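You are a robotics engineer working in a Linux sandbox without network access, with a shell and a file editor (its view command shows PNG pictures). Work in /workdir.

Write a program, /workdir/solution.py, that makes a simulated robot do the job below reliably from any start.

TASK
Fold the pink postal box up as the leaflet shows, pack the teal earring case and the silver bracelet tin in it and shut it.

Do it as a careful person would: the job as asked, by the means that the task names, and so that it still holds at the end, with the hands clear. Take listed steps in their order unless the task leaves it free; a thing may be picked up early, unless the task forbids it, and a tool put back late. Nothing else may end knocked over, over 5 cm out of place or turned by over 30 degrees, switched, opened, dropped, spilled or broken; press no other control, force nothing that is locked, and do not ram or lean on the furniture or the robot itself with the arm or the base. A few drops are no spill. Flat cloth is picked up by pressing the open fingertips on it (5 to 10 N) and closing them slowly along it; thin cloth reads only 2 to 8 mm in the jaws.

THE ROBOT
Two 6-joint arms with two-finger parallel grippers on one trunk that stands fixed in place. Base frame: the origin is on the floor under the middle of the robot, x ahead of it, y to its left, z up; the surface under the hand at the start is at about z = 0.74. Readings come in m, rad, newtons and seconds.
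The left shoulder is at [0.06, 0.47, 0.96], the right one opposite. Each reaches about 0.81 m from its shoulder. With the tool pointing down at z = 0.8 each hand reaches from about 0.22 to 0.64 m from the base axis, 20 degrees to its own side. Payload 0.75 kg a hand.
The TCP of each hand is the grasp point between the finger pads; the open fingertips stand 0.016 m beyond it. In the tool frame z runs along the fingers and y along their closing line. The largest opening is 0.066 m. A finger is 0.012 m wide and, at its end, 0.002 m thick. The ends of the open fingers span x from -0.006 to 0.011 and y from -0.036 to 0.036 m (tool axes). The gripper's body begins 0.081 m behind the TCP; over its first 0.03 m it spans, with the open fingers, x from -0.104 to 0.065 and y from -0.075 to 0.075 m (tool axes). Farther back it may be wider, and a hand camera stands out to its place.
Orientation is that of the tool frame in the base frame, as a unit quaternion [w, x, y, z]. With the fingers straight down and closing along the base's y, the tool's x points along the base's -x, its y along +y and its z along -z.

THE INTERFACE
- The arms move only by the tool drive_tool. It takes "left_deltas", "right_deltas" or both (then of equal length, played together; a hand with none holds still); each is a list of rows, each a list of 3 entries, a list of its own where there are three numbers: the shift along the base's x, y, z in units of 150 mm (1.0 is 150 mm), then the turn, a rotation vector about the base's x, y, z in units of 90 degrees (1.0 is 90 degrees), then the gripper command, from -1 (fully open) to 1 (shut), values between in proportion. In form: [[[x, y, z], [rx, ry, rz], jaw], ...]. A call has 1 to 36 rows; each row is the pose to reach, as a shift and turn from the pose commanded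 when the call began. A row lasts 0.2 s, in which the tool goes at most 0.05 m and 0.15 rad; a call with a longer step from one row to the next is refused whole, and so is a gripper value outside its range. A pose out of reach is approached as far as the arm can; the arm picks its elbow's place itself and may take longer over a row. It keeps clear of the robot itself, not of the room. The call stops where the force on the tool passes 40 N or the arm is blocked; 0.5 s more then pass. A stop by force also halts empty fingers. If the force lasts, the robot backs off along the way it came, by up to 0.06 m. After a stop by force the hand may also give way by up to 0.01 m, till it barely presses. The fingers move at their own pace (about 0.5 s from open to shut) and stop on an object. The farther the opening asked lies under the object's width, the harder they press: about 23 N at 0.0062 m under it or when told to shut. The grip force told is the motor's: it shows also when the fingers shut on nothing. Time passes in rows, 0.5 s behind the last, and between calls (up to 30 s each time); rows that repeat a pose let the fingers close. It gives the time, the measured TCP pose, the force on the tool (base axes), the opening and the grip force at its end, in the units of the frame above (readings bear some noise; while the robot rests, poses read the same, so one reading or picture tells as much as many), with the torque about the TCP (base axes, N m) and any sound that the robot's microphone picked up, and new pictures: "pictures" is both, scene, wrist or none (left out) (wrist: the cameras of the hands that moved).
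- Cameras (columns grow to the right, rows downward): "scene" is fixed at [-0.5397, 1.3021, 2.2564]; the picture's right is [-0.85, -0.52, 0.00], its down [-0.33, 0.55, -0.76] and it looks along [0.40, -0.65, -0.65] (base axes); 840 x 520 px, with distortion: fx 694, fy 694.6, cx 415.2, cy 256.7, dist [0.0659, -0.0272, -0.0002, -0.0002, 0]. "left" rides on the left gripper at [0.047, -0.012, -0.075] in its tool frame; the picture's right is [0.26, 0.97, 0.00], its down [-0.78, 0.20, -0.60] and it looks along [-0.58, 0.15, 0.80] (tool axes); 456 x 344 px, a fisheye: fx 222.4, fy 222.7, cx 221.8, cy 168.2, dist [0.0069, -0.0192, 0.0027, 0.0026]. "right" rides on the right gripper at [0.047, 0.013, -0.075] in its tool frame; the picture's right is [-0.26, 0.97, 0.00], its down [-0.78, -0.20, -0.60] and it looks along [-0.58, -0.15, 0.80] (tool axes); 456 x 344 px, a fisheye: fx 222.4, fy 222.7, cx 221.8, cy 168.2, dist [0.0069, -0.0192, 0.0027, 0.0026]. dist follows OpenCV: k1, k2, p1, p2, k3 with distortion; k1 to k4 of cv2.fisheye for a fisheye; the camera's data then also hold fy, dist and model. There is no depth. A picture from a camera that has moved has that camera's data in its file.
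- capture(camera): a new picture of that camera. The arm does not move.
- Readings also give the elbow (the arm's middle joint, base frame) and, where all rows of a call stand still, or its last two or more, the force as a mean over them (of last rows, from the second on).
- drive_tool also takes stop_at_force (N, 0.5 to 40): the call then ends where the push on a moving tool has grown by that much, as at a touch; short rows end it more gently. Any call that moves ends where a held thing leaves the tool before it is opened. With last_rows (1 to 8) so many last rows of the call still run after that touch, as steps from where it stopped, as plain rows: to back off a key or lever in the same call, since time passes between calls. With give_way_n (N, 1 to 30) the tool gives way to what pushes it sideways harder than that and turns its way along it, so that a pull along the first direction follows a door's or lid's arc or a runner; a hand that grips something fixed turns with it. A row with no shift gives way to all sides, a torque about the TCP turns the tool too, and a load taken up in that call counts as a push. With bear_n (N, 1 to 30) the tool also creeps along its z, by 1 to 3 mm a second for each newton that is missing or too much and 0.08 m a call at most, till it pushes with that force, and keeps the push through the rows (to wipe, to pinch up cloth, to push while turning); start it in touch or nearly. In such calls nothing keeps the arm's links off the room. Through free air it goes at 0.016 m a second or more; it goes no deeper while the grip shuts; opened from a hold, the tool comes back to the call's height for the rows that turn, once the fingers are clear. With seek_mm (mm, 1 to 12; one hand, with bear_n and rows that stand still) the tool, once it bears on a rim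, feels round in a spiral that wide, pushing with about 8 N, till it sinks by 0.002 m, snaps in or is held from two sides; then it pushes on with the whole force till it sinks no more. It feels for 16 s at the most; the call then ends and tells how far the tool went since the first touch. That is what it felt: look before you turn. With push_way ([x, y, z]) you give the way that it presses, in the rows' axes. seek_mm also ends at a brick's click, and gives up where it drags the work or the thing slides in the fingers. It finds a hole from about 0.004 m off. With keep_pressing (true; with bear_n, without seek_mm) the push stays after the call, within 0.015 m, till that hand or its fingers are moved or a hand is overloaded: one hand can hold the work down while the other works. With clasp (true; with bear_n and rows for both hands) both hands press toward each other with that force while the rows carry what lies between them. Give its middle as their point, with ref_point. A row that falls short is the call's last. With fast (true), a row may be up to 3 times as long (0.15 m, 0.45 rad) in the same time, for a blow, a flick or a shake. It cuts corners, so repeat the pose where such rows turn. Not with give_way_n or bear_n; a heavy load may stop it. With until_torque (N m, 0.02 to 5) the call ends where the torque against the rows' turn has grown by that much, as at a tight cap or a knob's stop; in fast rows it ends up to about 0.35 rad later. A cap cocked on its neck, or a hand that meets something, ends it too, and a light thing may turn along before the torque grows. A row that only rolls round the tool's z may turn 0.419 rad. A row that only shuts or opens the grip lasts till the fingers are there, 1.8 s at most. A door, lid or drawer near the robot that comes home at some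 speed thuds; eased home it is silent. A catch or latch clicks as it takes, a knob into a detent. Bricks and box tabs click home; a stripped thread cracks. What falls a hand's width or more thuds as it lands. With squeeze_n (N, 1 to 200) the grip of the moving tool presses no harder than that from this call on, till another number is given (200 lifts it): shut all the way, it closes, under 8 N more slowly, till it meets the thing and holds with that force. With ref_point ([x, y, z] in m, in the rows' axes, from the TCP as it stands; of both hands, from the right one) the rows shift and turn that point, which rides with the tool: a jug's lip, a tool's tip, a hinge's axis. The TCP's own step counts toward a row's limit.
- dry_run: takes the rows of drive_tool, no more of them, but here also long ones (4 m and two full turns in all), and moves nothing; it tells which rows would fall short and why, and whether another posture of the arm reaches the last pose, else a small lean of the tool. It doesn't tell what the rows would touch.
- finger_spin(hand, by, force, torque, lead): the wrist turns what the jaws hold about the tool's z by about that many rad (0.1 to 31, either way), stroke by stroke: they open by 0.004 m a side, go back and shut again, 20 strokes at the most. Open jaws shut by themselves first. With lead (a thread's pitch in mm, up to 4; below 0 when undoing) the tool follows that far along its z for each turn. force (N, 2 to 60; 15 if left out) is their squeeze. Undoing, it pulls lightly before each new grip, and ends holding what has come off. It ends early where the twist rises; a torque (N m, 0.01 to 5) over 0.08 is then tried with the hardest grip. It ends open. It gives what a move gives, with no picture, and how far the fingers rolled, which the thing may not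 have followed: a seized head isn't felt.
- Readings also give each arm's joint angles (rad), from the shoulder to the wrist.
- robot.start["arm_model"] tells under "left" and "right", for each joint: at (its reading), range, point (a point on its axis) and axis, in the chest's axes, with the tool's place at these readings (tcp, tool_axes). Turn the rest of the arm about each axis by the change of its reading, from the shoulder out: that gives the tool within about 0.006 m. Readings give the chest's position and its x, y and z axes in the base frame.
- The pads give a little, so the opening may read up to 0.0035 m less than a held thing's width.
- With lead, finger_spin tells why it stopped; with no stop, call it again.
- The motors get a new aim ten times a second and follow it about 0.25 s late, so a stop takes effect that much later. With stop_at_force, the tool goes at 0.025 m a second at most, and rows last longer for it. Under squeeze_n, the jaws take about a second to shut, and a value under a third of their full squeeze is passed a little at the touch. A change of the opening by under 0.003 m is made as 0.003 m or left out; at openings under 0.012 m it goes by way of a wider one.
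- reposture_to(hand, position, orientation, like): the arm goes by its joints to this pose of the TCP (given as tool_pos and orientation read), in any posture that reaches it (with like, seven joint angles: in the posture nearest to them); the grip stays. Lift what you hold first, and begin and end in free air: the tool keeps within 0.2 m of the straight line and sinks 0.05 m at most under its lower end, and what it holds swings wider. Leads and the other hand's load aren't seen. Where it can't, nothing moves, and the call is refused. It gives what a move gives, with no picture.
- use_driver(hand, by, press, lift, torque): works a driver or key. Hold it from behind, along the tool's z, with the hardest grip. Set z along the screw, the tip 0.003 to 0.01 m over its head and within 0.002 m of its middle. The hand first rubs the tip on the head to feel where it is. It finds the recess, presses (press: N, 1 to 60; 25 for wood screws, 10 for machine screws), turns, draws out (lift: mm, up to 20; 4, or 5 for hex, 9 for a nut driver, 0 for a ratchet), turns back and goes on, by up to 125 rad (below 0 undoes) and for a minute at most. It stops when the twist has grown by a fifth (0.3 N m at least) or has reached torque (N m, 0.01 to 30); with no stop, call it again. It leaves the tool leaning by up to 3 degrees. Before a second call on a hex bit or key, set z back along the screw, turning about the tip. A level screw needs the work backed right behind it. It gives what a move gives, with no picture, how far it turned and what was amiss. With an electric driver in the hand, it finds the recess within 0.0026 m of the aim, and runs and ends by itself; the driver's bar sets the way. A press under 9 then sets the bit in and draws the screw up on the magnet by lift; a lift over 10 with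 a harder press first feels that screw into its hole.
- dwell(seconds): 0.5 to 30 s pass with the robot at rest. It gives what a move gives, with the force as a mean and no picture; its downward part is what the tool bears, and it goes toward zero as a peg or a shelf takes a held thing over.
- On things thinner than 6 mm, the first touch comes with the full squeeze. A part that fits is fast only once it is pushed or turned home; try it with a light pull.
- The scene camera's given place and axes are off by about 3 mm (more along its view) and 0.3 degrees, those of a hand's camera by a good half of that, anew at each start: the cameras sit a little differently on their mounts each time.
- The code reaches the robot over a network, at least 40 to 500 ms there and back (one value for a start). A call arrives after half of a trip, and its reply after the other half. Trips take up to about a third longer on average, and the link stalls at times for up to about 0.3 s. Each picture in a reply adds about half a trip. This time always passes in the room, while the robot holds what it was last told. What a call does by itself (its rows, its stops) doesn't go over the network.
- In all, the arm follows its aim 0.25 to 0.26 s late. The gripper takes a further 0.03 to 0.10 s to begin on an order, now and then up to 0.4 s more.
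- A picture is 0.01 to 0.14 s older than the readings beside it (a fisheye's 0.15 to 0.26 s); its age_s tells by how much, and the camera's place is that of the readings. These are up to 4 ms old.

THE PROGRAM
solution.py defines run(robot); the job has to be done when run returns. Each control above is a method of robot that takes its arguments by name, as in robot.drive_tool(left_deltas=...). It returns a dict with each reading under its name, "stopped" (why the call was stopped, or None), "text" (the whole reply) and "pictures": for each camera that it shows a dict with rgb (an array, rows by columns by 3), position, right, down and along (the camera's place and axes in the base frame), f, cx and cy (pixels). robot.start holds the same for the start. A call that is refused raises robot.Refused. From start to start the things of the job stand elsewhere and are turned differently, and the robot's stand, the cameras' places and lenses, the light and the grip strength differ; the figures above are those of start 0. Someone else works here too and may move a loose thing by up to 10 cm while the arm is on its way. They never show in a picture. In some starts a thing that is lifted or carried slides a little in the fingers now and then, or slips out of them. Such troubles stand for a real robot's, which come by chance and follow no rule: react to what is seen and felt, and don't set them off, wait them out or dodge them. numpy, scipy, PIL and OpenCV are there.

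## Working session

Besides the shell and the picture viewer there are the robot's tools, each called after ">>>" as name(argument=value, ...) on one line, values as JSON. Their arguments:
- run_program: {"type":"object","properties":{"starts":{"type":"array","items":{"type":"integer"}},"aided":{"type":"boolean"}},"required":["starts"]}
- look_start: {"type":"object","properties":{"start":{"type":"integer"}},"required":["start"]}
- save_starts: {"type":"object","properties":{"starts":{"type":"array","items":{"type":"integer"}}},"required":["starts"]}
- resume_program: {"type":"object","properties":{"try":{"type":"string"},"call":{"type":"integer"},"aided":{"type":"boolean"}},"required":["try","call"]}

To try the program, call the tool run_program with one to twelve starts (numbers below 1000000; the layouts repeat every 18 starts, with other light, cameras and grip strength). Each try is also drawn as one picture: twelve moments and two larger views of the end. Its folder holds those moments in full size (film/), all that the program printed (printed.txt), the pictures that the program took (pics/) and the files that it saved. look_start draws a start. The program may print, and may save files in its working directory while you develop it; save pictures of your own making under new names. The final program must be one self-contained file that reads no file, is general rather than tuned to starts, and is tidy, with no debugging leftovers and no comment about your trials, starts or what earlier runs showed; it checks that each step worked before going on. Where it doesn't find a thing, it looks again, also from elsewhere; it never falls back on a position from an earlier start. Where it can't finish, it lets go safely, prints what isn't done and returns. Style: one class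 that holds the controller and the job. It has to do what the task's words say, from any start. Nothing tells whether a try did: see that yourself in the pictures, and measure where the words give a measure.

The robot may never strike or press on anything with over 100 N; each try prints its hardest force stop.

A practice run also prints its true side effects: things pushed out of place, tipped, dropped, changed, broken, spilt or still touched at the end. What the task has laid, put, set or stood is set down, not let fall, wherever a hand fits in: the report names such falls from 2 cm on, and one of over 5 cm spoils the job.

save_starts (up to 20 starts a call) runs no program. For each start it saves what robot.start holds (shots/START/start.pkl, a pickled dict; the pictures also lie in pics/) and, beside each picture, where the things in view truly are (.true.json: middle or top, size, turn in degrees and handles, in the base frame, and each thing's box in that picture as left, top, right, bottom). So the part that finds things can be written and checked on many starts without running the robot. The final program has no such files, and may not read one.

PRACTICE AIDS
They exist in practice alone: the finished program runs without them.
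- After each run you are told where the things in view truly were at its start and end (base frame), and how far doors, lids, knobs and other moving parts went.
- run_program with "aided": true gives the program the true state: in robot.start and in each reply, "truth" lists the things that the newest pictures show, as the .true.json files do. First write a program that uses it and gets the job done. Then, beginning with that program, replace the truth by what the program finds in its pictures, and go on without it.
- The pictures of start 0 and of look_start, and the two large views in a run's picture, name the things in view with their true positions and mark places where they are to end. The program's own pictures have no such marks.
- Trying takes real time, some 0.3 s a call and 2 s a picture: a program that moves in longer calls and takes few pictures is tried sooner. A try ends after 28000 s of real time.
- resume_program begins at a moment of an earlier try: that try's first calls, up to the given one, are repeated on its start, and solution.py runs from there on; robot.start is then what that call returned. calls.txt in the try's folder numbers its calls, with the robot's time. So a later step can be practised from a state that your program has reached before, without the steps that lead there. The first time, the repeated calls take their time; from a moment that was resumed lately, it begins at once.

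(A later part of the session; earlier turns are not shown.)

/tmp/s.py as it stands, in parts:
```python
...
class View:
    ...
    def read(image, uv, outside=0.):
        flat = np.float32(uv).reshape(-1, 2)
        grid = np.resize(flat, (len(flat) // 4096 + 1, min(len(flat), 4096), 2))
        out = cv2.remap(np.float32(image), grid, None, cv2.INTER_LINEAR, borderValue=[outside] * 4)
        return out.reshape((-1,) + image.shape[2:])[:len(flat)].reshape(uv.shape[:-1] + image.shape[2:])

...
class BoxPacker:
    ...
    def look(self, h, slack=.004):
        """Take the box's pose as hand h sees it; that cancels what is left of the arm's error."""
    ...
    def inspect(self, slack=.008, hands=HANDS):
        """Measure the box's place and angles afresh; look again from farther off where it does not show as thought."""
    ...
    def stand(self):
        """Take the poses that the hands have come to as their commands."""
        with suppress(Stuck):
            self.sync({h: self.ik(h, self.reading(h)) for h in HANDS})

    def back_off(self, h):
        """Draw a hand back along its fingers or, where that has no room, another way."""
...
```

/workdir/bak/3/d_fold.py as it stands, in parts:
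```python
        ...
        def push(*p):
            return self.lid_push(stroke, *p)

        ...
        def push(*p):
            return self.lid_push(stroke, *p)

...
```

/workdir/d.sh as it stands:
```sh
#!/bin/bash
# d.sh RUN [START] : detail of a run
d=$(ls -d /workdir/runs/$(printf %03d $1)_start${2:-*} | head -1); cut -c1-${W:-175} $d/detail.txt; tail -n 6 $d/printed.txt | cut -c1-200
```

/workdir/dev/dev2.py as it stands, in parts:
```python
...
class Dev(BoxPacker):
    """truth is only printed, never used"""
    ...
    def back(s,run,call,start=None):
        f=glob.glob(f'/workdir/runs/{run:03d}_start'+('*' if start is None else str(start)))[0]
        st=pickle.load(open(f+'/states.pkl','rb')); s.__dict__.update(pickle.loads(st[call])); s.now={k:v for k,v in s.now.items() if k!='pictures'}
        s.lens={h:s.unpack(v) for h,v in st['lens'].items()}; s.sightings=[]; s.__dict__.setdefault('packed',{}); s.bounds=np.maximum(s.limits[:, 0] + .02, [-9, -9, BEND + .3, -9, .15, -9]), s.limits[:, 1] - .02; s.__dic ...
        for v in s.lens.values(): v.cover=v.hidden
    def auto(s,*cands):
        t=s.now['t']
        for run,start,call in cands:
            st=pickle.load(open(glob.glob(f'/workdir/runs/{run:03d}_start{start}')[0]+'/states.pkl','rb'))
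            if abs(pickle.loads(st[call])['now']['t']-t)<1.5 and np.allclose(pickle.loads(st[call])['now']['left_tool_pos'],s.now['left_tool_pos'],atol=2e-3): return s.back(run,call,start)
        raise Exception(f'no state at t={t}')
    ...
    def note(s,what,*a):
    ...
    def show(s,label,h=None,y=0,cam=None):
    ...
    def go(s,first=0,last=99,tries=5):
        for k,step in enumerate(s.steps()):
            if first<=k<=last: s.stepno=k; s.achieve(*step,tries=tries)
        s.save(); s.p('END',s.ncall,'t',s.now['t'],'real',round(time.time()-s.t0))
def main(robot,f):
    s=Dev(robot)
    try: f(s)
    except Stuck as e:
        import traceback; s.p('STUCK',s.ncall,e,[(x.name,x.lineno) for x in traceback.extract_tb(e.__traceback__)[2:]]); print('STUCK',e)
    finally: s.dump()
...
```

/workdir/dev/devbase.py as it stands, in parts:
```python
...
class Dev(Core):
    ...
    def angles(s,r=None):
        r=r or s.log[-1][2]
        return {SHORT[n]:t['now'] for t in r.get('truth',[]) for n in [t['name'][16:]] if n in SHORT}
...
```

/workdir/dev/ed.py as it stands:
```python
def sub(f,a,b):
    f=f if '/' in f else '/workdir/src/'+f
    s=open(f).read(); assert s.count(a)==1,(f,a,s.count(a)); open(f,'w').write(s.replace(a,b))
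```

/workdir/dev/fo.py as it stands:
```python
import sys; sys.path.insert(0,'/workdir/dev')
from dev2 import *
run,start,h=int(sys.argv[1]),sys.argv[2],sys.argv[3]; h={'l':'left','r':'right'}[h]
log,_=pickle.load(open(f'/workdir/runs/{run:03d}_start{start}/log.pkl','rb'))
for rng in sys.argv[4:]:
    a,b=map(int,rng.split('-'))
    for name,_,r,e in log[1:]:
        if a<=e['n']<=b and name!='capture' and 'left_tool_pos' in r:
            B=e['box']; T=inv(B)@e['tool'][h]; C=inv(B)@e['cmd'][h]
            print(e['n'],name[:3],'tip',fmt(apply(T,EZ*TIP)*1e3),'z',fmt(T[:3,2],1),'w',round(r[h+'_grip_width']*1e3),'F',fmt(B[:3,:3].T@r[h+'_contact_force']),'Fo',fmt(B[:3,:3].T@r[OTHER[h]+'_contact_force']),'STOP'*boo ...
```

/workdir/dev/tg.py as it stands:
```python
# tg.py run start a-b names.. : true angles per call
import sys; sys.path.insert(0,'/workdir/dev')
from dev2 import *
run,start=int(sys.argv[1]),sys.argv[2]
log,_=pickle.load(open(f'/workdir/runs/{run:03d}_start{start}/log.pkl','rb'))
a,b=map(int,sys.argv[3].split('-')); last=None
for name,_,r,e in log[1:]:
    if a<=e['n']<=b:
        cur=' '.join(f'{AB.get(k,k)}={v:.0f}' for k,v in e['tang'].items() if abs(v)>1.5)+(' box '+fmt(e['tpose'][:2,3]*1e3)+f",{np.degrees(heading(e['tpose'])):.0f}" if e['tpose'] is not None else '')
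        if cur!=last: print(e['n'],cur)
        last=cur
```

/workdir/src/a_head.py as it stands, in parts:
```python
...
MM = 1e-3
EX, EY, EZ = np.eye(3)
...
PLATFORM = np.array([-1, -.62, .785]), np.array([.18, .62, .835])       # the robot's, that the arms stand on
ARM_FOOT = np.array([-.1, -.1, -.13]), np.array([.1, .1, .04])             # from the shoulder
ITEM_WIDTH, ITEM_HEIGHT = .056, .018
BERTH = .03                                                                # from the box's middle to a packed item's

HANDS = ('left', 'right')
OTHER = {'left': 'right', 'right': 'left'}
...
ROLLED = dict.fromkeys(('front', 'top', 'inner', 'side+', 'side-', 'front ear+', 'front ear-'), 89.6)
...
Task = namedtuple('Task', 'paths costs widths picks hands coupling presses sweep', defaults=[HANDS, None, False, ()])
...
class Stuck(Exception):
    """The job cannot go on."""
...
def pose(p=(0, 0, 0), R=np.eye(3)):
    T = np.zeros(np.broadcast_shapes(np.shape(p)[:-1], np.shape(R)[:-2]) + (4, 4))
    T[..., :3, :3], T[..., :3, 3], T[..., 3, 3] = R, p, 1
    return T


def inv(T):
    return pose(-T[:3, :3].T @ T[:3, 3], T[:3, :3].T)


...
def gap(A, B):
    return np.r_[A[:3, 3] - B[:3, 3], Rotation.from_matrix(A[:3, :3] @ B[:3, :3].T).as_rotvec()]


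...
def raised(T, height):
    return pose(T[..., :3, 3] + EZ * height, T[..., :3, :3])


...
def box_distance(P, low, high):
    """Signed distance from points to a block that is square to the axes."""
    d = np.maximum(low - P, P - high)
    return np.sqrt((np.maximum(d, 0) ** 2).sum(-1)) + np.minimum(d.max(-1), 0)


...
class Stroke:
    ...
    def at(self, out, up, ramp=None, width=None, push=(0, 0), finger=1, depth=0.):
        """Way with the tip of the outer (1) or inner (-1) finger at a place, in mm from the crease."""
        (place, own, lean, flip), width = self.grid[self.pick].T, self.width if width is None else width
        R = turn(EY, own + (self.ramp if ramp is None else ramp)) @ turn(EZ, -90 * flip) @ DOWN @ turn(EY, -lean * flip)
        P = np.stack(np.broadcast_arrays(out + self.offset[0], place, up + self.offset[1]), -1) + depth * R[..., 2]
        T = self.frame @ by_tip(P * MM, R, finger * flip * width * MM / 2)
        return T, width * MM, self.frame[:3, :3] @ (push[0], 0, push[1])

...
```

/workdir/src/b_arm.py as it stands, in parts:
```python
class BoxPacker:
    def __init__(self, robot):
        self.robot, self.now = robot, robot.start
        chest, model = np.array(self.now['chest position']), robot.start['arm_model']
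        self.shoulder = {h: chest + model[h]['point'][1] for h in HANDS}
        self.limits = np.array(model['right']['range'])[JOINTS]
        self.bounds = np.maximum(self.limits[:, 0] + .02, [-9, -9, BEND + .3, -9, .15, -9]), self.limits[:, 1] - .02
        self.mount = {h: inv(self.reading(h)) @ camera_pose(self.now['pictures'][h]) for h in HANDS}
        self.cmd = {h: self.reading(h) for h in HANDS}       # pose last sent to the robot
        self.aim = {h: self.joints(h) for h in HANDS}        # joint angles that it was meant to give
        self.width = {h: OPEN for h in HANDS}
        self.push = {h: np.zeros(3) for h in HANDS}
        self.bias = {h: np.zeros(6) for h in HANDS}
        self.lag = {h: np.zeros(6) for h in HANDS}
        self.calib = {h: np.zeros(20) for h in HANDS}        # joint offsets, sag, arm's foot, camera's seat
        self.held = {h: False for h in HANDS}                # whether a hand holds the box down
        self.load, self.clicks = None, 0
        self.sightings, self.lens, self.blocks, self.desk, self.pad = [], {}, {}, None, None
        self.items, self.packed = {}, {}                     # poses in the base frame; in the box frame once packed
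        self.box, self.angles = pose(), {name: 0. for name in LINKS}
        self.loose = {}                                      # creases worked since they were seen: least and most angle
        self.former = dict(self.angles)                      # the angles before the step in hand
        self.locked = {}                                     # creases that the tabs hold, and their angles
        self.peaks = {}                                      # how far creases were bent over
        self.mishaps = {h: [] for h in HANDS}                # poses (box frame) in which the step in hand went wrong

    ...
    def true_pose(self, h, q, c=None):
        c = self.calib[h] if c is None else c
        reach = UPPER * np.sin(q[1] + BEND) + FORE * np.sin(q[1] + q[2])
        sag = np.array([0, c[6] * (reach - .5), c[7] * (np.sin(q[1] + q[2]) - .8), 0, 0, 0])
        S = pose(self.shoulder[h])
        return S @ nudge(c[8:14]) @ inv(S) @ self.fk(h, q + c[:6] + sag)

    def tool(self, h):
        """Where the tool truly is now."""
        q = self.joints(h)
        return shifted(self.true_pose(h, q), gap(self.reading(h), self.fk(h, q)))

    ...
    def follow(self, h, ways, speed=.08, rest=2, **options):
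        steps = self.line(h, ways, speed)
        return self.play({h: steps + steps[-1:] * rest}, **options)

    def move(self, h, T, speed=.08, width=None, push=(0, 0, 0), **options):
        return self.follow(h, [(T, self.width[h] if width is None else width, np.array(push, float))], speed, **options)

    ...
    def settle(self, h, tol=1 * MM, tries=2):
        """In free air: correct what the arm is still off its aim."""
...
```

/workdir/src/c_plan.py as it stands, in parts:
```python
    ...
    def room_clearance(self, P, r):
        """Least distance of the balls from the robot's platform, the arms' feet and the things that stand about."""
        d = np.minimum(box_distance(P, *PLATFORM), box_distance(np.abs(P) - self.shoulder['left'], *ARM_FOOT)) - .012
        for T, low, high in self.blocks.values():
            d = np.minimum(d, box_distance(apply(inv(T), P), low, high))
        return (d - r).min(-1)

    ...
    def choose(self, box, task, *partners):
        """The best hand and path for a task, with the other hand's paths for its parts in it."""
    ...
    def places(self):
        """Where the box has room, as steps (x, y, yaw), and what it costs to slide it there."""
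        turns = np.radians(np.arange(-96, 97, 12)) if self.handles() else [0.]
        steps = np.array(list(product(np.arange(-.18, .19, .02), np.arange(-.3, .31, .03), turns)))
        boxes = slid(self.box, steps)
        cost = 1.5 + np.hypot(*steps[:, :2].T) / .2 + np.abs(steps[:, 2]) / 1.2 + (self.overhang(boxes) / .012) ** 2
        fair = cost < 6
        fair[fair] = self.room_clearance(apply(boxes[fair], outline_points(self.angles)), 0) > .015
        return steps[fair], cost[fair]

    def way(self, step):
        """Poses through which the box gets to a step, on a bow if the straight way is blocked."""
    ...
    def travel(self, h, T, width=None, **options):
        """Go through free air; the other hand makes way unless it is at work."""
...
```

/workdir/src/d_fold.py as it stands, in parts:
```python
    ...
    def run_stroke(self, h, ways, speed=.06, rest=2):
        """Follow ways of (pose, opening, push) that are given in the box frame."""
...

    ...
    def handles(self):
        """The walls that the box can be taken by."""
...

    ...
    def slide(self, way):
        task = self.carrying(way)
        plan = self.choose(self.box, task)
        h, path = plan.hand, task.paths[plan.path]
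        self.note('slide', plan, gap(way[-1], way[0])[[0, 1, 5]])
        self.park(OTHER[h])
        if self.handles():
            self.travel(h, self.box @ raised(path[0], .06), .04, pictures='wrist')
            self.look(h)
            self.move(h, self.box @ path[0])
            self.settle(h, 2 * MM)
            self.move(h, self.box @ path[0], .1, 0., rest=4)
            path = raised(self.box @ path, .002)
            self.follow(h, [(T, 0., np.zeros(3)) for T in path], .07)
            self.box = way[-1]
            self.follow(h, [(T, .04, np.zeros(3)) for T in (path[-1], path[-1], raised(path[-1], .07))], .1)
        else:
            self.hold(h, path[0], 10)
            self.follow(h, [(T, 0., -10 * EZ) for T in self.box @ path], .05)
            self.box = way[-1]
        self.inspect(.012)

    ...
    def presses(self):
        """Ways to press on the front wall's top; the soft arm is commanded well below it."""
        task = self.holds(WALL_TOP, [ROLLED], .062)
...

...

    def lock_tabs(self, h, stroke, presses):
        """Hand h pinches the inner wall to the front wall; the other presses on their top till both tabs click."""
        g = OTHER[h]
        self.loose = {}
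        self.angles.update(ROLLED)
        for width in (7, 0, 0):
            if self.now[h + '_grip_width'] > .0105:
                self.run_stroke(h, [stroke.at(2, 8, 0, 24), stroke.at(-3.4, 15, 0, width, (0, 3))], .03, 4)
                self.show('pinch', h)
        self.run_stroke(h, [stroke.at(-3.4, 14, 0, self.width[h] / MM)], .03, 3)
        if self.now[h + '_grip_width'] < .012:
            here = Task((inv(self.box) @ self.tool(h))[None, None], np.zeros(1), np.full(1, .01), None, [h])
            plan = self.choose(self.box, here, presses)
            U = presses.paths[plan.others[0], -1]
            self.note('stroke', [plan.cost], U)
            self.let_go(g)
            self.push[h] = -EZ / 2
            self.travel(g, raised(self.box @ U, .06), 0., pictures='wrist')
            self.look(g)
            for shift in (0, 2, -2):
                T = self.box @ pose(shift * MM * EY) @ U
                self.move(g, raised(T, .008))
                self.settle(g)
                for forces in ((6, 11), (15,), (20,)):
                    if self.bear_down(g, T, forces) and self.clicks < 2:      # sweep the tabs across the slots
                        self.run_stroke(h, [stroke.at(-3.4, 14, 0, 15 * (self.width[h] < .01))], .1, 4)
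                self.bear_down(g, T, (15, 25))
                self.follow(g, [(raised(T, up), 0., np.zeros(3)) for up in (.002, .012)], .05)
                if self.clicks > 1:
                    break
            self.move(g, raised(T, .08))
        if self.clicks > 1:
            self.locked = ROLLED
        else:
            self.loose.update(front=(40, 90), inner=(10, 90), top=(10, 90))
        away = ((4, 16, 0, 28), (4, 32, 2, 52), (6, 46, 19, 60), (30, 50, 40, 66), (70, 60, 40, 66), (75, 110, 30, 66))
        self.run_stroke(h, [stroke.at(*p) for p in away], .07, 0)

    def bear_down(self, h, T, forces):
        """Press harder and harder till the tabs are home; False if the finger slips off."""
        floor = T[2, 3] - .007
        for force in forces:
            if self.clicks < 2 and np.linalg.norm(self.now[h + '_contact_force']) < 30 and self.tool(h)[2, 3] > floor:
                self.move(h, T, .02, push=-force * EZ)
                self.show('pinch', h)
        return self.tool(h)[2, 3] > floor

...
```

View /workdir/runs/102_start54/film.png

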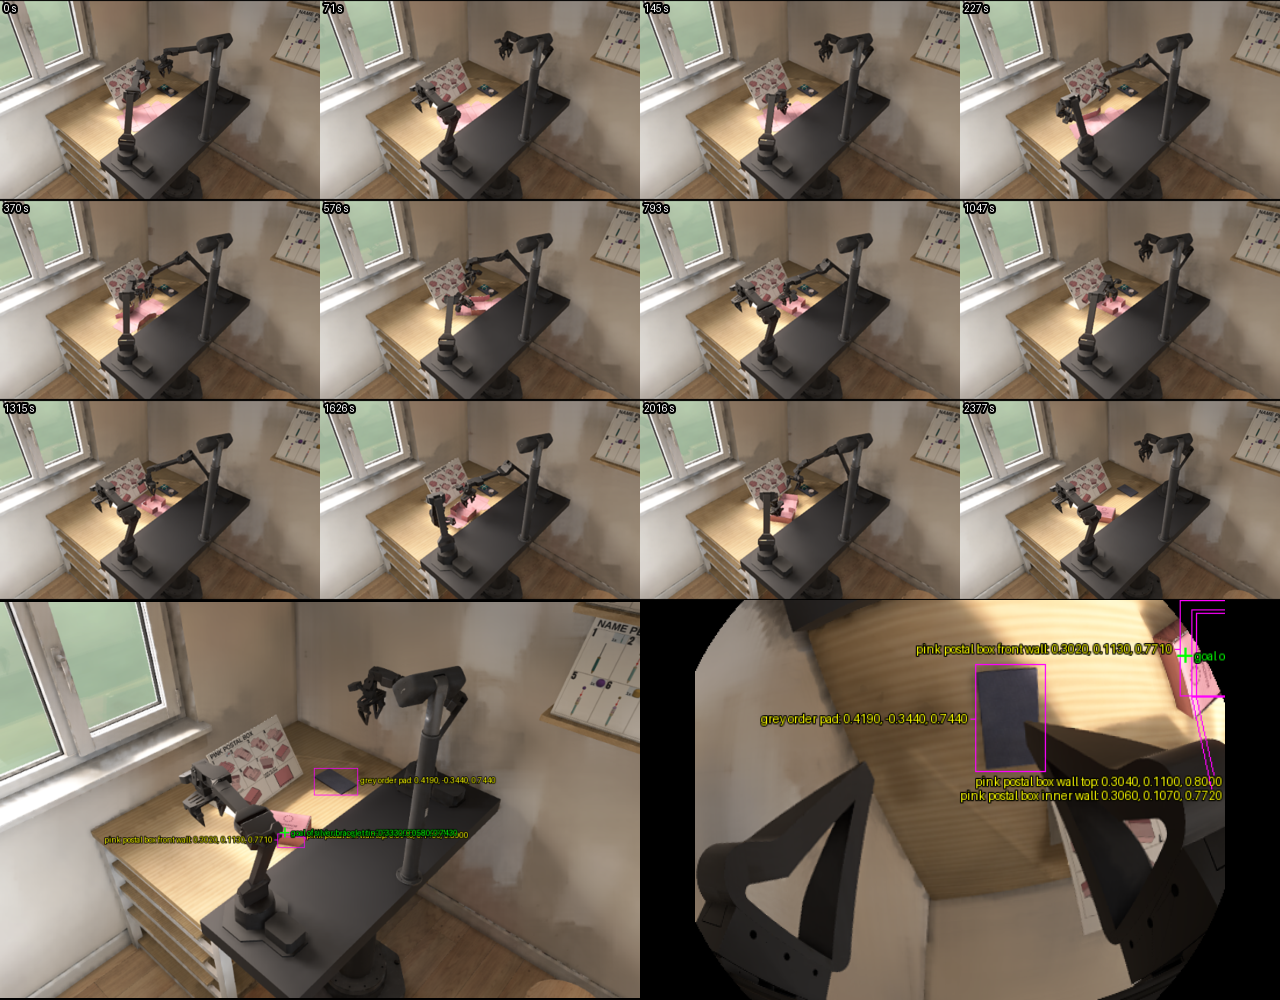

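```bash
cd /workdir; cat > /tmp/x.py <<'EOF'
from ed import sub
sub('a_head.py', """ARM_FOOT = np.array([-.1, -.1, -.13]), np.array([.1, .1, .04])             # from the shoulder
ITEM_WIDTH, ITEM_HEIGHT = .056, .018
BERTH = .03                                                                # from the box's middle to a packed item's
""", """ARM_FOOT = np.array([-.1, -.1, -.13]), np.array([.1, .1, .04])          # from the shoulder
COLUMN = .085                                                           # radius of the one under the platform
ITEM_WIDTH, ITEM_HEIGHT = .056, .018
BERTH = .03                                                             # from the box's middle to a packed item's
""")
sub('c_plan.py', """        \"\"\"Least distance of the balls from the robot's platform, the arms' feet and the things that stand about.\"\"\"
        d = np.minimum(box_distance(P, *PLATFORM), box_distance(np.abs(P) - self.shoulder['left'], *ARM_FOOT)) - .012
""", """        \"\"\"Least distance of the balls from the robot's stand, the arms' feet and the things that stand about.\"\"\"
        d = np.minimum(box_distance(P, *PLATFORM), box_distance(np.abs(P) - self.shoulder['left'], *ARM_FOOT)) - .012
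        d = np.minimum(d, np.hypot(P[..., 0], P[..., 1]) - COLUMN)
""")
sub('c_plan.py', """        fair = cost < 6
""", """        for T in self.barred:
            cost += 6 * np.exp(-(((boxes - T) * [2, 2, 2, 20]) ** 2).sum((1, 2)))
        fair = cost < 6
""")
sub('b_arm.py', """        self.mishaps = {h: [] for h in HANDS}                # poses""", """        self.barred = []                                     # places that the box did not get to
        self.mishaps = {h: [] for h in HANDS}                # poses""")
sub('d_fold.py', """            self.box = way[-1]
        self.inspect(.012)
""", """            self.box = way[-1]
        self.inspect(.012)
        if self.handles() and np.linalg.norm(gap(self.box, way[-1]) * np.repeat([1, .15], 3)) > .025:
            self.barred.append(way[-1])
""")
old=open('/workdir/src/d_fold.py').read()
a=old.index("    def lock_tabs("); b=old.index("    def bear_down(")
new='''    def lock_tabs(self, h, stroke, presses):
        """Hand h pinches the inner wall to the front wall, and the other presses it home. A wall that is not locked
        springs up between the fingers, so the box is held down again before they leave it."""
        g = OTHER[h]
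        hold = inv(self.box) @ self.true_pose(g, self.aim[g])
        self.loose = {}
        self.angles.update(ROLLED)
        for width in (7, 0, 0):
            if self.now[h + '_grip_width'] > .0105:
                self.run_stroke(h, [stroke.at(2, 8, 0, 24), stroke.at(-3.4, 15, 0, width, (0, 3))], .03, 4)
                self.show('pinch', h)
        self.run_stroke(h, [stroke.at(-3.4, 14, 0, self.width[h] / MM)], .03, 3)
        if self.now[h + '_grip_width'] < .012:
            self.push[h] = -EZ / 2
            try:
                self.press_wall(h, stroke, presses)
            except Stuck as trouble:
                print(f'pressing the inner wall home: {trouble}')
                self.stand()
                self.push[h] = -EZ / 2
                self.back_off(g)
        if self.clicks > 1:
            self.locked = ROLLED
        else:
            self.loose.update(front=(40, 90), inner=(10, 90), top=(10, 90))
            if not self.held[g]:
                self.hold(g, hold, 22)
        away = ((4, 16, 0, 28), (4, 32, 2, 52), (6, 46, 19, 60), (30, 50, 40, 66), (70, 60, 40, 66), (75, 110, 30, 66))
        self.run_stroke(h, [stroke.at(*p) for p in away], .07, 0)

    def press_wall(self, h, stroke, presses):
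        """Press on the top of the wall that hand h pinches till both tabs click; h sweeps them across their slots."""
        g, pinch = OTHER[h], self.width[h] / MM
        here = Task((inv(self.box) @ self.tool(h))[None, None], np.zeros(1), np.full(1, .01), None, [h])
        plan = self.choose(self.box, here, presses)
        U = presses.paths[plan.others[0], -1]
        self.note('stroke', [plan.cost], U)
        self.travel(g, raised(self.box @ U, .06), 0., pictures='wrist')
        self.look(g)
        for shift in (0, 2, -2):
            T = self.box @ pose(shift * MM * EY) @ U
            self.move(g, raised(T, .008))
            self.settle(g)
            for forces in ((6, 11, 16), (22,), (28,)):
                if self.bear_down(g, T, forces) and self.clicks < 2:
                    for width in (15, pinch):
                        self.run_stroke(h, [stroke.at(-3.4, 14, 0, width)], .1, 4)
                        self.show('sweep', h)
            self.bear_down(g, T, (34,))
            self.follow(g, [(raised(T, up), 0., np.zeros(3)) for up in (.002, .012)], .05)
            if self.clicks > 1:
                break
        self.move(g, raised(T, .08))

'''
open('/workdir/src/d_fold.py','w').write(old[:a]+new+old[b:])
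EOF
PYTHONPATH=dev python3 /tmp/x.py; sed -i "s/s.__dict__.setdefault('packed',{});/s.__dict__.setdefault('packed',{}); s.__dict__.setdefault('barred',[]);/" dev/dev2.py; cat dev/off.py; python3 dev/assemble.py /tmp/s.py; python3 dev/unused.py /tmp/s.py; cd dev; python3 pl.py 102,54,190,5 102,54,220,6 102,54,272,6
```

```text
from dev2 import *
def restore(run,call,start):
    class R: start={'t':1}
    os.chdir('/tmp'); s=Dev(R); s.back(run,call,start); s.out=sys.stdout; return s
1856 lines
unused method __init__
unused method __init__
unused method __init__
unused global run
102,54,190,5   slide 0.02,-0.03 -36 bow -0.02,-0.02;plan right 1.1 at 0.34,-0.13,99   stroke 0,0,16,1 hold -1,30 z -0.5,0.2,-0.8 [3s]
102,54,220,6   slide -0.02,0.06 24 bow 0.00,0.00;plan left 0.1 at 0.32,-0.07,123   stroke 0,10,15,1 hold -0,25 z 0.2,0.0,-1.0 [4s]
102,54,272,6   slide -0.04,-0.00 36 bow 0.00,0.00;plan left 0.2 at 0.32,-0.09,129   stroke -8,10,15,1 hold -8,29 z -0.2,-0.1,-1.0 [5s]
```

```bash
cd /workdir; cat > solution.py <<'EOF'
import sys; sys.path.insert(0,'/workdir/dev')
from dev2 import *
def job(s):
    s.auto((102,56,239),(102,65,272),(102,65,229),(102,55,196)); s.quiet=True; s.go(7,7,3)
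def run(robot): main(robot,job)
EOF
sed -n 1,3p runs/102_start56/calls.txt; wc -l runs/102_start56/calls.txt; grep -n "t=769\| 769\| 768" runs/102_start56/calls.txt | head; grep -n " 820\.\| 819\.\| 722\.\| 721\." runs/102_start65/calls.txt | head
```

```text
1 1.1 s reposture_to
2 2.0 s reposture_to
3 4.8 s drive_tool
392 runs/102_start56/calls.txt
237:237 769.0 s drive_tool
238:238 769.1 s capture
239:239 769.2 s capture
227:227 722.0 s drive_tool
228:228 722.1 s capture
229:229 722.3 s capture
270:270 820.2 s drive_tool
271:271 820.3 s capture
272:272 820.5 s capture
```

>>> resume_program(try="102_start56", call=239, aided=true)

```text
start 56: the program ran to its end; ended at 899 s after 58 calls; force stops 0; side effects: none; picture: runs/103_start56/film.png
truly, at the start (base frame, m): pink postal box middle [0.432, 0.089, 0.741], turned -164.0 degrees; teal earring case middle [0.324, -0.427, 0.757], turned -34.0 degrees; pink postal box inside top [0.432, 0.087, 0.743], turned -164.0 degrees; silver bracelet tin middle [0.381, -0.358, 0.757], turned -40.0 degrees; grey order pad middle [0.353, -0.392, 0.744], turned -40.0 degrees; pink postal box right side middle [0.321, 0.057, 0.741], turned to -0.0 degrees (shut 90.0, open 0.0); pink postal box right back ear middle [0.345, -0.027, 0.741], turned to 0.0 degrees (shut 90.0, open 0.0); pink postal box right front ear middle [0.297, 0.141, 0.741], turned to -0.0 degrees (shut 90.0, open 0.0); pink postal box right lid wing middle [0.382, -0.112, 0.741], turned to 0.0 degrees (shut 90.0, open 0.0); pink postal box back wall middle [0.457, 0.001, 0.741], turned to -0.0 degrees (shut 90.0, open 0.0); pink postal box front wall middle [0.407, 0.176, 0.741], turned to -0.0 degrees (shut 90.0,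 open 0.0); pink postal box wall top middle [0.398, 0.207, 0.741], turned to -0.0 degrees (shut 90.0, open 0.0); pink postal box lid middle [0.48, -0.081, 0.741], turned to -0.0 degrees (shut 90.0, open 0.0); pink postal box inner wall middle [0.389, 0.238, 0.741], turned to -0.0 degrees (shut 90.0, open 0.0); pink postal box lid flap middle [0.503, -0.158, 0.741], turned to -0.0 degrees (shut 90.0, open 0.0); pink postal box left side middle [0.543, 0.121, 0.741], turned to -0.0 degrees (shut 90.0, open 0.0)
truly, at the end (base frame, m): pink postal box middle [0.383, 0.064, 0.741], turned -158.0 degrees; teal earring case middle [0.324, -0.427, 0.757], turned -34.0 degrees; pink postal box inside top [0.384, 0.063, 0.743], turned -158.0 degrees; silver bracelet tin middle [0.381, -0.358, 0.757], turned -40.0 degrees; pink postal box wall top middle [0.361, 0.119, 0.8], turned to 79.7 degrees (shut 90.0, open 0.0); pink postal box inner wall middle [0.363, 0.115, 0.772], turned to 99.4 degrees (shut 90.0, open 0.0); pink postal box front wall middle [0.36, 0.122, 0.771], turned to 89.6 degrees (shut 90.0, open 0.0); pink postal box right side middle [0.302, 0.032, 0.771], turned to 88.9 degrees (shut 90.0, open 0.0); pink postal box right back ear middle [0.351, -0.011, 0.771], turned to 91.0 degrees (shut 90.0, open 0.0); pink postal box left back ear middle [0.458, 0.031, 0.77], turned to 88.7 degrees (shut 90.0, open 0.0); pink postal box left front ear middle [0.414, 0.14, 0.77], turned to 89.6 degrees (shut 90.0, open 0.0); pink postal box left side middle [0.463, 0.096, 0.771], turned to 91.3 degrees (shut 90.0, open 0.0); pink postal box back wall middle [0.417, -0.02, 0.742], turned to 0.0 degrees (shut 90.0, open 0.0); pink postal box lid middle [0.449, -0.099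, 0.742], turned to -0.0 degrees (shut 90.0, open 0.0); pink postal box left lid wing middle [0.545, -0.064, 0.742], turned to 0.5 degrees (shut 90.0, open 0.0); pink postal box lid flap middle [0.479, -0.174, 0.742], turned to 0.0 degrees (shut 90.0, open 0.0)
truly, parts that move: pink postal box right side turns from 90 (shut) to 0 (open) degrees: -0 at the start, -0 to 151.9 on the way, 88.9 at the end; pink postal box right back ear turns from 90 (shut) to 0 (open) degrees: 0 at the start, -47.2 to 156.2 on the way, 91 at the end; pink postal box right front ear turns from 90 (shut) to 0 (open) degrees: -0 at the start, -47.3 to 153.9 on the way, 89.6 at the end; pink postal box right lid wing turns from 90 (shut) to 0 (open) degrees: 0 at the start, 0 to 0.4 on the way, 0.4 at the end; pink postal box back wall turns from 90 (shut) to 0 (open) degrees: -0 at the start, -0.4 to 0.3 on the way, 0 at the end; pink postal box front wall turns from 90 (shut) to 0 (open) degrees: -0 at the start, -0.1 to 90.8 on the way, 89.6 at the end; pink postal box wall top turns from 90 (shut) to 0 (open) degrees: -0 at the start, -0 to 81 on the way, 79.7 at the end; pink postal box lid turns from 90 (shut) to 0 (open) degrees: -0 at the start, -0.2 to 0.1 on the way, -0 at the end
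```

```bash
cd /workdir; ./d.sh 103 56; python3 dev/tg.py 103 56 30-58 | sed 's/eB.=[0-9]* //g' | cut -c1-100;  python3 dev/fo.py 103 56 r 42-54
```

```text
== locking the inner wall #239 t=769 real=0
slide #239 left 0.0 by -0.04,0.06,12
  look #241 l sh 0.91 n 136 err -3,3,-0,-1.1 
  inspect #249  sh 0.87 n 413 err -2,3,0,-0.4 top=11(5)! inner=11(15)! eF-=92(88)
plan left 1.3 at 0.38,0.07,203
  stroke -30,0,-20,1 hold -0,34 z -0.1,-0.6,-0.8
  look #251 r sh 0.96 n 174 err -2,4,1,-0.8 
  look #255 l sh 0.87 n 176 err -1,5,-0,-0.4 
  stroke 0 hold 58,-61 z -0.3,-0.2,-0.9
  look #278 r sh 0.90 n 128 err -2,4,0,-0.1 
   >> 288 heard: click, click
  inspect #297  sh 0.85 n 498 err -0,4,0,-0.6 top=90(80)! inner=90(99)!
END 297 t 898.9 real 66
```

```bash
cd /workdir; python3 dev/tg.py 103 56 270-297 | sed 's/eB.=[0-9]* //g' | cut -c1-100;  python3 dev/fo.py 103 56 r 279-291
```

```text
270 s+=83 eF+=92 front=90 top=24 inner=31 s-=92 eF-=90 box 383,69,-158
271 s+=83 eF+=94 front=89 top=54 inner=42 s-=92 eF-=90 box 383,69,-158
272 s+=84 eF+=95 front=91 top=49 inner=66 s-=91 eF-=103 box 383,69,-158
273 s+=85 eF+=91 front=89 top=45 inner=93 s-=91 eF-=90 box 383,69,-158
274 s+=86 eF+=90 front=89 top=47 inner=111 s-=91 eF-=90 box 383,69,-158
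275 s+=88 eF+=90 front=90 top=58 inner=121 s-=91 eF-=90 box 382,69,-157
276 s+=88 eF+=90 front=90 top=59 inner=120 s-=92 eF-=90 box 382,69,-157
277 s+=88 eF+=90 front=90 top=60 inner=120 s-=92 eF-=90 box 382,69,-157
278 s+=88 eF+=90 front=90 top=60 inner=120 s-=92 eF-=90 box 383,68,-157
281 s+=88 eF+=90 front=90 top=60 inner=120 s-=92 eF-=90 box 384,68,-157
282 s+=88 eF+=90 front=90 top=60 inner=119 s-=92 eF-=90 box 384,68,-157
283 s+=88 eF+=90 front=90 top=61 inner=119 s-=92 eF-=90 box 384,68,-157
285 s+=88 eF+=90 front=90 top=65 inner=107 s-=92 eF-=90 box 384,67,-157
286 s+=89 eF+=90 front=90 top=74 inner=106 s-=91 eF-=90 box 383,64,-159
287 s+=89 eF+=90 front=90 top=76 inner=104 s-=91 eF-=90 box 383,64,-159
288 s+=89 eF+=90 front=90 top=80 inner=99 s-=91 eF-=90 box 383,64,-159
289 s+=89 eF+=90 front=90 top=81 inner=99 s-=91 eF-=90 box 383,64,-158
292 s+=89 eF+=90 front=90 top=80 inner=99 s-=91 eF-=90 box 383,64,-158
279 dri tip 57,-60,73 z -0.3,-0.2,-0.9 w 0 F 1,1,-1 Fo -0,-1,-1 
280 dri tip 59,-61,70 z -0.3,-0.2,-0.9 w 0 F -2,-1,-1 Fo 1,-1,-0 
281 dri tip 57,-62,79 z -0.3,-0.2,-0.9 w 0 F -6,-6,-1 Fo 0,-1,-1 
282 dri tip 59,-59,69 z -0.3,-0.2,-0.9 w 0 F -3,-3,6 Fo 1,-1,-1 
283 dri tip 59,-59,69 z -0.3,-0.2,-0.9 w 0 F -2,-2,10 Fo 1,-0,-2 
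284 dri tip 59,-58,69 z -0.3,-0.2,-0.9 w 0 F 5,4,15 Fo -0,-1,-2 
285 dri tip 59,-58,68 z -0.3,-0.2,-0.9 w 0 F 2,3,13 Fo 5,-10,-0 
286 dri tip 59,-57,67 z -0.3,-0.2,-0.9 w 0 F 1,2,13 Fo -5,7,0 
287 dri tip 59,-57,67 z -0.3,-0.2,-0.9 w 0 F 0,1,18 Fo -4,8,-2 
288 dri tip 59,-56,67 z -0.3,-0.2,-0.9 w 0 F -1,2,17 Fo -2,3,-1 
289 dri tip 60,-56,67 z -0.3,-0.2,-0.9 w 0 F 1,2,18 Fo 1,-1,-0 
290 dri tip 56,-61,80 z -0.3,-0.2,-0.9 w 0 F -8,-8,-0 Fo 0,-0,0 
291 dri tip 57,-59,148 z -0.3,-0.2,-0.9 w 0 F 1,2,-1 Fo 0,-0,1 
```

```bash
cd /workdir; cat > solution.py <<'EOF'
import sys; sys.path.insert(0,'/workdir/dev')
from dev2 import *
def job(s):
    s.auto((102,56,239),(102,65,272),(102,65,229),(102,55,196)); s.quiet=True
    real=s.bear_down; n=[0]
    def bear(h,T,forces):
        n[0]+=1
        if n[0]==1: real(h,T,(6,)); raise Stuck('test')
        return real(h,T,forces)
    s.bear_down=bear
    s.go(7,7,3)
def run(robot): main(robot,job)
EOF
```

```text
(no output)
```

>>> resume_program(try="102_start56", call=239, aided=true)

```text
start 56: the program crashed; ended at 769 s after 0 calls; force stops 0; side effects: none; picture: runs/104_start56/film.png
truly, at the start (base frame, m): pink postal box middle [0.432, 0.089, 0.741], turned -164.0 degrees; teal earring case middle [0.324, -0.427, 0.757], turned -34.0 degrees; pink postal box inside top [0.432, 0.087, 0.743], turned -164.0 degrees; silver bracelet tin middle [0.381, -0.358, 0.757], turned -40.0 degrees; grey order pad middle [0.353, -0.392, 0.744], turned -40.0 degrees; pink postal box right side middle [0.321, 0.057, 0.741], turned to -0.0 degrees (shut 90.0, open 0.0); pink postal box right back ear middle [0.345, -0.027, 0.741], turned to 0.0 degrees (shut 90.0, open 0.0); pink postal box right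 front ear middle [0.297, 0.141, 0.741], turned to -0.0 degrees (shut 90.0, open 0.0); pink postal box right lid wing middle [0.382, -0.112, 0.741], turned to 0.0 degrees (shut 90.0, open 0.0); pink postal box back wall middle [0.457, 0.001, 0.741], turned to -0.0 degrees (shut 90.0, open 0.0); pink postal box front wall middle [0.407, 0.176, 0.741], turned to -0.0 degrees (shut 90.0, open 0.0); pink postal box wall top middle [0.398, 0.207, 0.741], turned to -0.0 degrees (shut 90.0, open 0.0); pink postal box lid middle [0.48, -0.081, 0.741], turned to -0.0 degrees (shut 90.0, open 0.0); pink postal box inner wall middle [0.389, 0.238, 0.741], turned to -0.0 degrees (shut 90.0, open 0.0); pink postal box lid flap middle [0.503, -0.158, 0.741], turned to -0.0 degrees (shut 90.0, open 0.0); pink postal box left side middle [0.543, 0.121, 0.741], turned to -0.0 degrees (shut 90.0, open 0.0)
truly, at the end (base frame, m): pink postal box middle [0.418, 0.011, 0.742], turned -168.0 degrees; pink postal box inside top [0.419, 0.01, 0.743], turned -168.0 degrees; pink postal box left back ear middle [0.485, -0.035, 0.769], turned to 89.0 degrees (shut 90.0, open 0.0); pink postal box left side middle [0.502, 0.029, 0.771], turned to 91.9 degrees (shut 90.0, open 0.0); pink postal box right back ear middle [0.372, -0.058, 0.773], turned to 91.1 degrees (shut 90.0, open 0.0); pink postal box back wall middle [0.437, -0.078, 0.742], turned to 0.1 degrees (shut 90.0, open 0.0); pink postal box left front ear middle [0.461, 0.081, 0.769], turned to 88.5 degrees (shut 90.0, open 0.0); pink postal box lid middle [0.455, -0.161, 0.742], turned to -0.1 degrees (shut 90.0, open 0.0); pink postal box right side middle [0.331, -0.007, 0.771], turned to 85.3 degrees (shut 90.0, open 0.0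); pink postal box left lid wing middle [0.556, -0.143, 0.742], turned to 0.5 degrees (shut 90.0, open 0.0); pink postal box right front ear middle [0.346, 0.061, 0.773], turned to 79.2 degrees (shut 90.0, open 0.0); pink postal box front wall middle [0.399, 0.1, 0.742], turned to 0.4 degrees (shut 90.0, open 0.0); pink postal box right lid wing middle [0.355, -0.185, 0.742], turned to 0.3 degrees (shut 90.0, open 0.0); pink postal box lid flap middle [0.472, -0.24, 0.741], turned to 0.0 degrees (shut 90.0, open 0.0); pink postal box wall top middle [0.393, 0.132, 0.742], turned to 5.4 degrees (shut 90.0, open 0.0); leaflet middle [0.719, -0.021, 0.873], turned -88.0 degrees
truly, parts that move: pink postal box right side turns from 90 (shut) to 0 (open) degrees: -0 at the start, -0 to 85.3 on the way, 85.3 at the end; pink postal box right back ear turns from 90 (shut) to 0 (open) degrees: 0 at the start, 0 to 91.1 on the way, 91.1 at the end; pink postal box right front ear turns from 90 (shut) to 0 (open) degrees: -0 at the start, -0 to 79.2 on the way, 79.2 at the end; pink postal box right lid wing turns from 90 (shut) to 0 (open) degrees: 0 at the start, 0 to 0.3 on the way, 0.3 at the end; pink postal box back wall turns from 90 (shut) to 0 (open) degrees: -0 at the start, -0 to 0.1 on the way, 0.1 at the end; pink postal box front wall turns from 90 (shut) to 0 (open) degrees: -0 at the start, -0 to 0.4 on the way, 0.4 at the end; pink postal box wall top turns from 90 (shut) to 0 (open) degrees: -0 at the start, -0 to 5.4 on the way, 5.4 at the end; pink postal box lid turns from 90 (shut) to 0 (open) degrees: -0 at the start, -0.1 to -0 on the way, -0.1 at the end
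Traceback (most recent call last):
  File "solution.py", line 12, in run
    def run(robot): main(robot,job)
                    ~~~~^^^^^^^^^^^
  File "/workdir/dev/dev2.py", line 108, in main
    try: f(s)
         ~^^^
  File "solution.py", line 11, in job
    s.go(7,7,3)
    ~~~~^^^^^^^
  File "/workdir/dev/dev2.py", line 104, in go
    if first<=k<=last: s.stepno=k; s.achieve(*step,tries=tries)
                                   ~~~~~~~~~^^^^^^^^^^^^^^^^^^^
  File "/tmp/_all_15953.py", line 1838, in achieve
    self.note('step', what)
    ~~~~~~~~~^^^^^^^^^^^^^^
  File "/workdir/dev/dev2.py", line 68, in note
    if what=='step': s.save(); s.p(f'== {a[0]} {n} t={s.now["t"]:.0f} real={time.time()-s.t0:.0f}')
                     ~~~~~~^^
  File "/workdir/dev/dev2.py", line 42, in save
    s.states[s.ncall]=pickle.dumps({k:v for k,v in s.__dict__.items() if k not in('robot','log','states','sightings','lens','out','fits','t0')})
                      ~~~~~~~~~~~~^^^^^^^^^^^^^^^^^^^^^^^^^^^^^^^^^^^^^^^^^^^^^^^^^^^^^^^^^^^^^^^^^^^^^^^^^^^^^^^^^^^^^^^^^^^^^^^^^^^^^^^^^^^^^^
AttributeError: Can't get local object 'job.<locals>.bear'
```

```bash
cd /workdir; ./d.sh 104 56; python3 dev/tg.py 104 56 278-360 | sed 's/eB.=[0-9]* //g' | cut -c1-100
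```

```text
    if what=='step': s.save(); s.p(f'== {a[0]} {n} t={s.now["t"]:.0f} real={time.time()-s.t0:.0f}')
                     ~~~~~~^^
  File "/workdir/dev/dev2.py", line 42, in save
    s.states[s.ncall]=pickle.dumps({k:v for k,v in s.__dict__.items() if k not in('robot','log','states','sightings','lens','out','fits','t0')})
                      ~~~~~~~~~~~~^^^^^^^^^^^^^^^^^^^^^^^^^^^^^^^^^^^^^^^^^^^^^^^^^^^^^^^^^^^^^^^^^^^^^^^^^^^^^^^^^^^^^^^^^^^^^^^^^^^^^^^^^^^^^^
AttributeError: Can't get local object 'job.<locals>.bear'
```

```bash
cd /workdir; cat > solution.py <<'EOF'
import sys; sys.path.insert(0,'/workdir/dev')
from dev2 import *
real=Dev.bear_down; n=[0]
def bear(s,h,T,forces):
    n[0]+=1
    if n[0]==1: real(s,h,T,(6,)); raise Stuck('test')
    return real(s,h,T,forces)
Dev.bear_down=bear
def job(s):
    s.auto((102,56,239),(102,65,272),(102,65,229),(102,55,196)); s.quiet=True
    s.go(7,7,3)
def run(robot): main(robot,job)
EOF
```

```text
(no output)
```

>>> resume_program(try="102_start56", call=239, aided=true)

```text
start 56: the program ran to its end; ended at 984 s after 100 calls; force stops 0; side effects: none; picture: runs/105_start56/film.png
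truly, at the start (base frame, m): pink postal box middle [0.432, 0.089, 0.741], turned -164.0 degrees; teal earring case middle [0.324, -0.427, 0.757], turned -34.0 degrees; pink postal box inside top [0.432, 0.087, 0.743], turned -164.0 degrees; silver bracelet tin middle [0.381, -0.358, 0.757], turned -40.0 degrees; grey order pad middle [0.353, -0.392, 0.744], turned -40.0 degrees; pink postal box right side middle [0.321, 0.057, 0.741], turned to -0.0 degrees (shut 90.0, open 0.0); pink postal box right back ear middle [0.345, -0.027, 0.741], turned to 0.0 degrees (shut 90.0, open 0.0); pink postal box right front ear middle [0.297, 0.141, 0.741], turned to -0.0 degrees (shut 90.0, open 0.0); pink postal box right lid wing middle [0.382, -0.112, 0.741], turned to 0.0 degrees (shut 90.0, open 0.0); pink postal box back wall middle [0.457, 0.001, 0.741], turned to -0.0 degrees (shut 90.0, open 0.0); pink postal box front wall middle [0.407, 0.176, 0.741], turned to -0.0 degrees (shut 90.0, open 0.0); pink postal box wall top middle [0.398, 0.207, 0.741], turned to -0.0 degrees (shut 90.0, open 0.0); pink postal box lid middle [0.48, -0.081, 0.741], turned to -0.0 degrees (shut 90.0, open 0.0); pink postal box inner wall middle [0.389, 0.238, 0.741], turned to -0.0 degrees (shut 90.0, open 0.0); pink postal box lid flap middle [0.503, -0.158, 0.741], turned to -0.0 degrees (shut 90.0, open 0.0); pink postal box left side middle [0.543, 0.121, 0.741], turned to -0.0 degrees (shut 90.0, open 0.0)
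truly, at the end (base frame, m): pink postal box middle [0.379, 0.064, 0.742], turned -157.0 degrees; teal earring case middle [0.324, -0.427, 0.757], turned -34.0 degrees; pink postal box inside top [0.379, 0.062, 0.743], turned -157.0 degrees; silver bracelet tin middle [0.381, -0.358, 0.757], turned -40.0 degrees; pink postal box left side middle [0.458, 0.098, 0.771], turned to 91.3 degrees (shut 90.0, open 0.0); pink postal box right side middle [0.299, 0.029, 0.771], turned to 88.9 degrees (shut 90.0, open 0.0); pink postal box wall top middle [0.356, 0.118, 0.8], turned to 79.5 degrees (shut 90.0, open 0.0); pink postal box right back ear middle [0.349, -0.012, 0.771], turned to 90.9 degrees (shut 90.0, open 0.0); pink postal box inner wall middle [0.357, 0.114, 0.772], turned to 99.6 degrees (shut 90.0, open 0.0); pink postal box left back ear middle [0.454, 0.032, 0.77], turned to 88.6 degrees (shut 90.0, open 0.0); pink postal box front wall middle [0.354, 0.121, 0.771], turned to 89.6 degrees (shut 90.0, open 0.0); pink postal box back wall middle [0.415, -0.019, 0.742], turned to -0.0 degrees (shut 90.0, open 0.0); pink postal box right lid wing middle [0.356, -0.141, 0.742], turned to 0.5 degrees (shut 90.0, open 0.0); pink postal box lid middle [0.449, -0.098, 0.742], turned to 0.0 degrees (shut 90.0, open 0.0); pink postal box left lid wing middle [0.544, -0.06, 0.742], turned to 0.4 degrees (shut 90.0, open 0.0); leaflet middle [0.719, -0.021, 0.873], turned -88.0 degrees
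truly, parts that move: pink postal box right side turns from 90 (shut) to 0 (open) degrees: -0 at the start, -0 to 89.9 on the way, 88.9 at the end; pink postal box right back ear turns from 90 (shut) to 0 (open) degrees: 0 at the start, 0 to 91.1 on the way, 90.9 at the end; pink postal box right front ear turns from 90 (shut) to 0 (open) degrees: -0 at the start, -0 to 94.4 on the way, 89.6 at the end; pink postal box right lid wing turns from 90 (shut) to 0 (open) degrees: 0 at the start, 0 to 0.5 on the way, 0.5 at the end; pink postal box back wall turns from 90 (shut) to 0 (open) degrees: -0 at the start, -0.7 to 1.2 on the way, -0 at the end; pink postal box front wall turns from 90 (shut) to 0 (open) degrees: -0 at the start, -0.1 to 90.8 on the way, 89.6 at the end; pink postal box wall top turns from 90 (shut) to 0 (open) degrees: -0 at the start, -0 to 80.9 on the way, 79.5 at the end; pink postal box lid turns from 90 (shut) to 0 (open) degrees: -0 at the start, -0.2 to -0 on the way, 0 at the end
pressing the inner wall home: test
```

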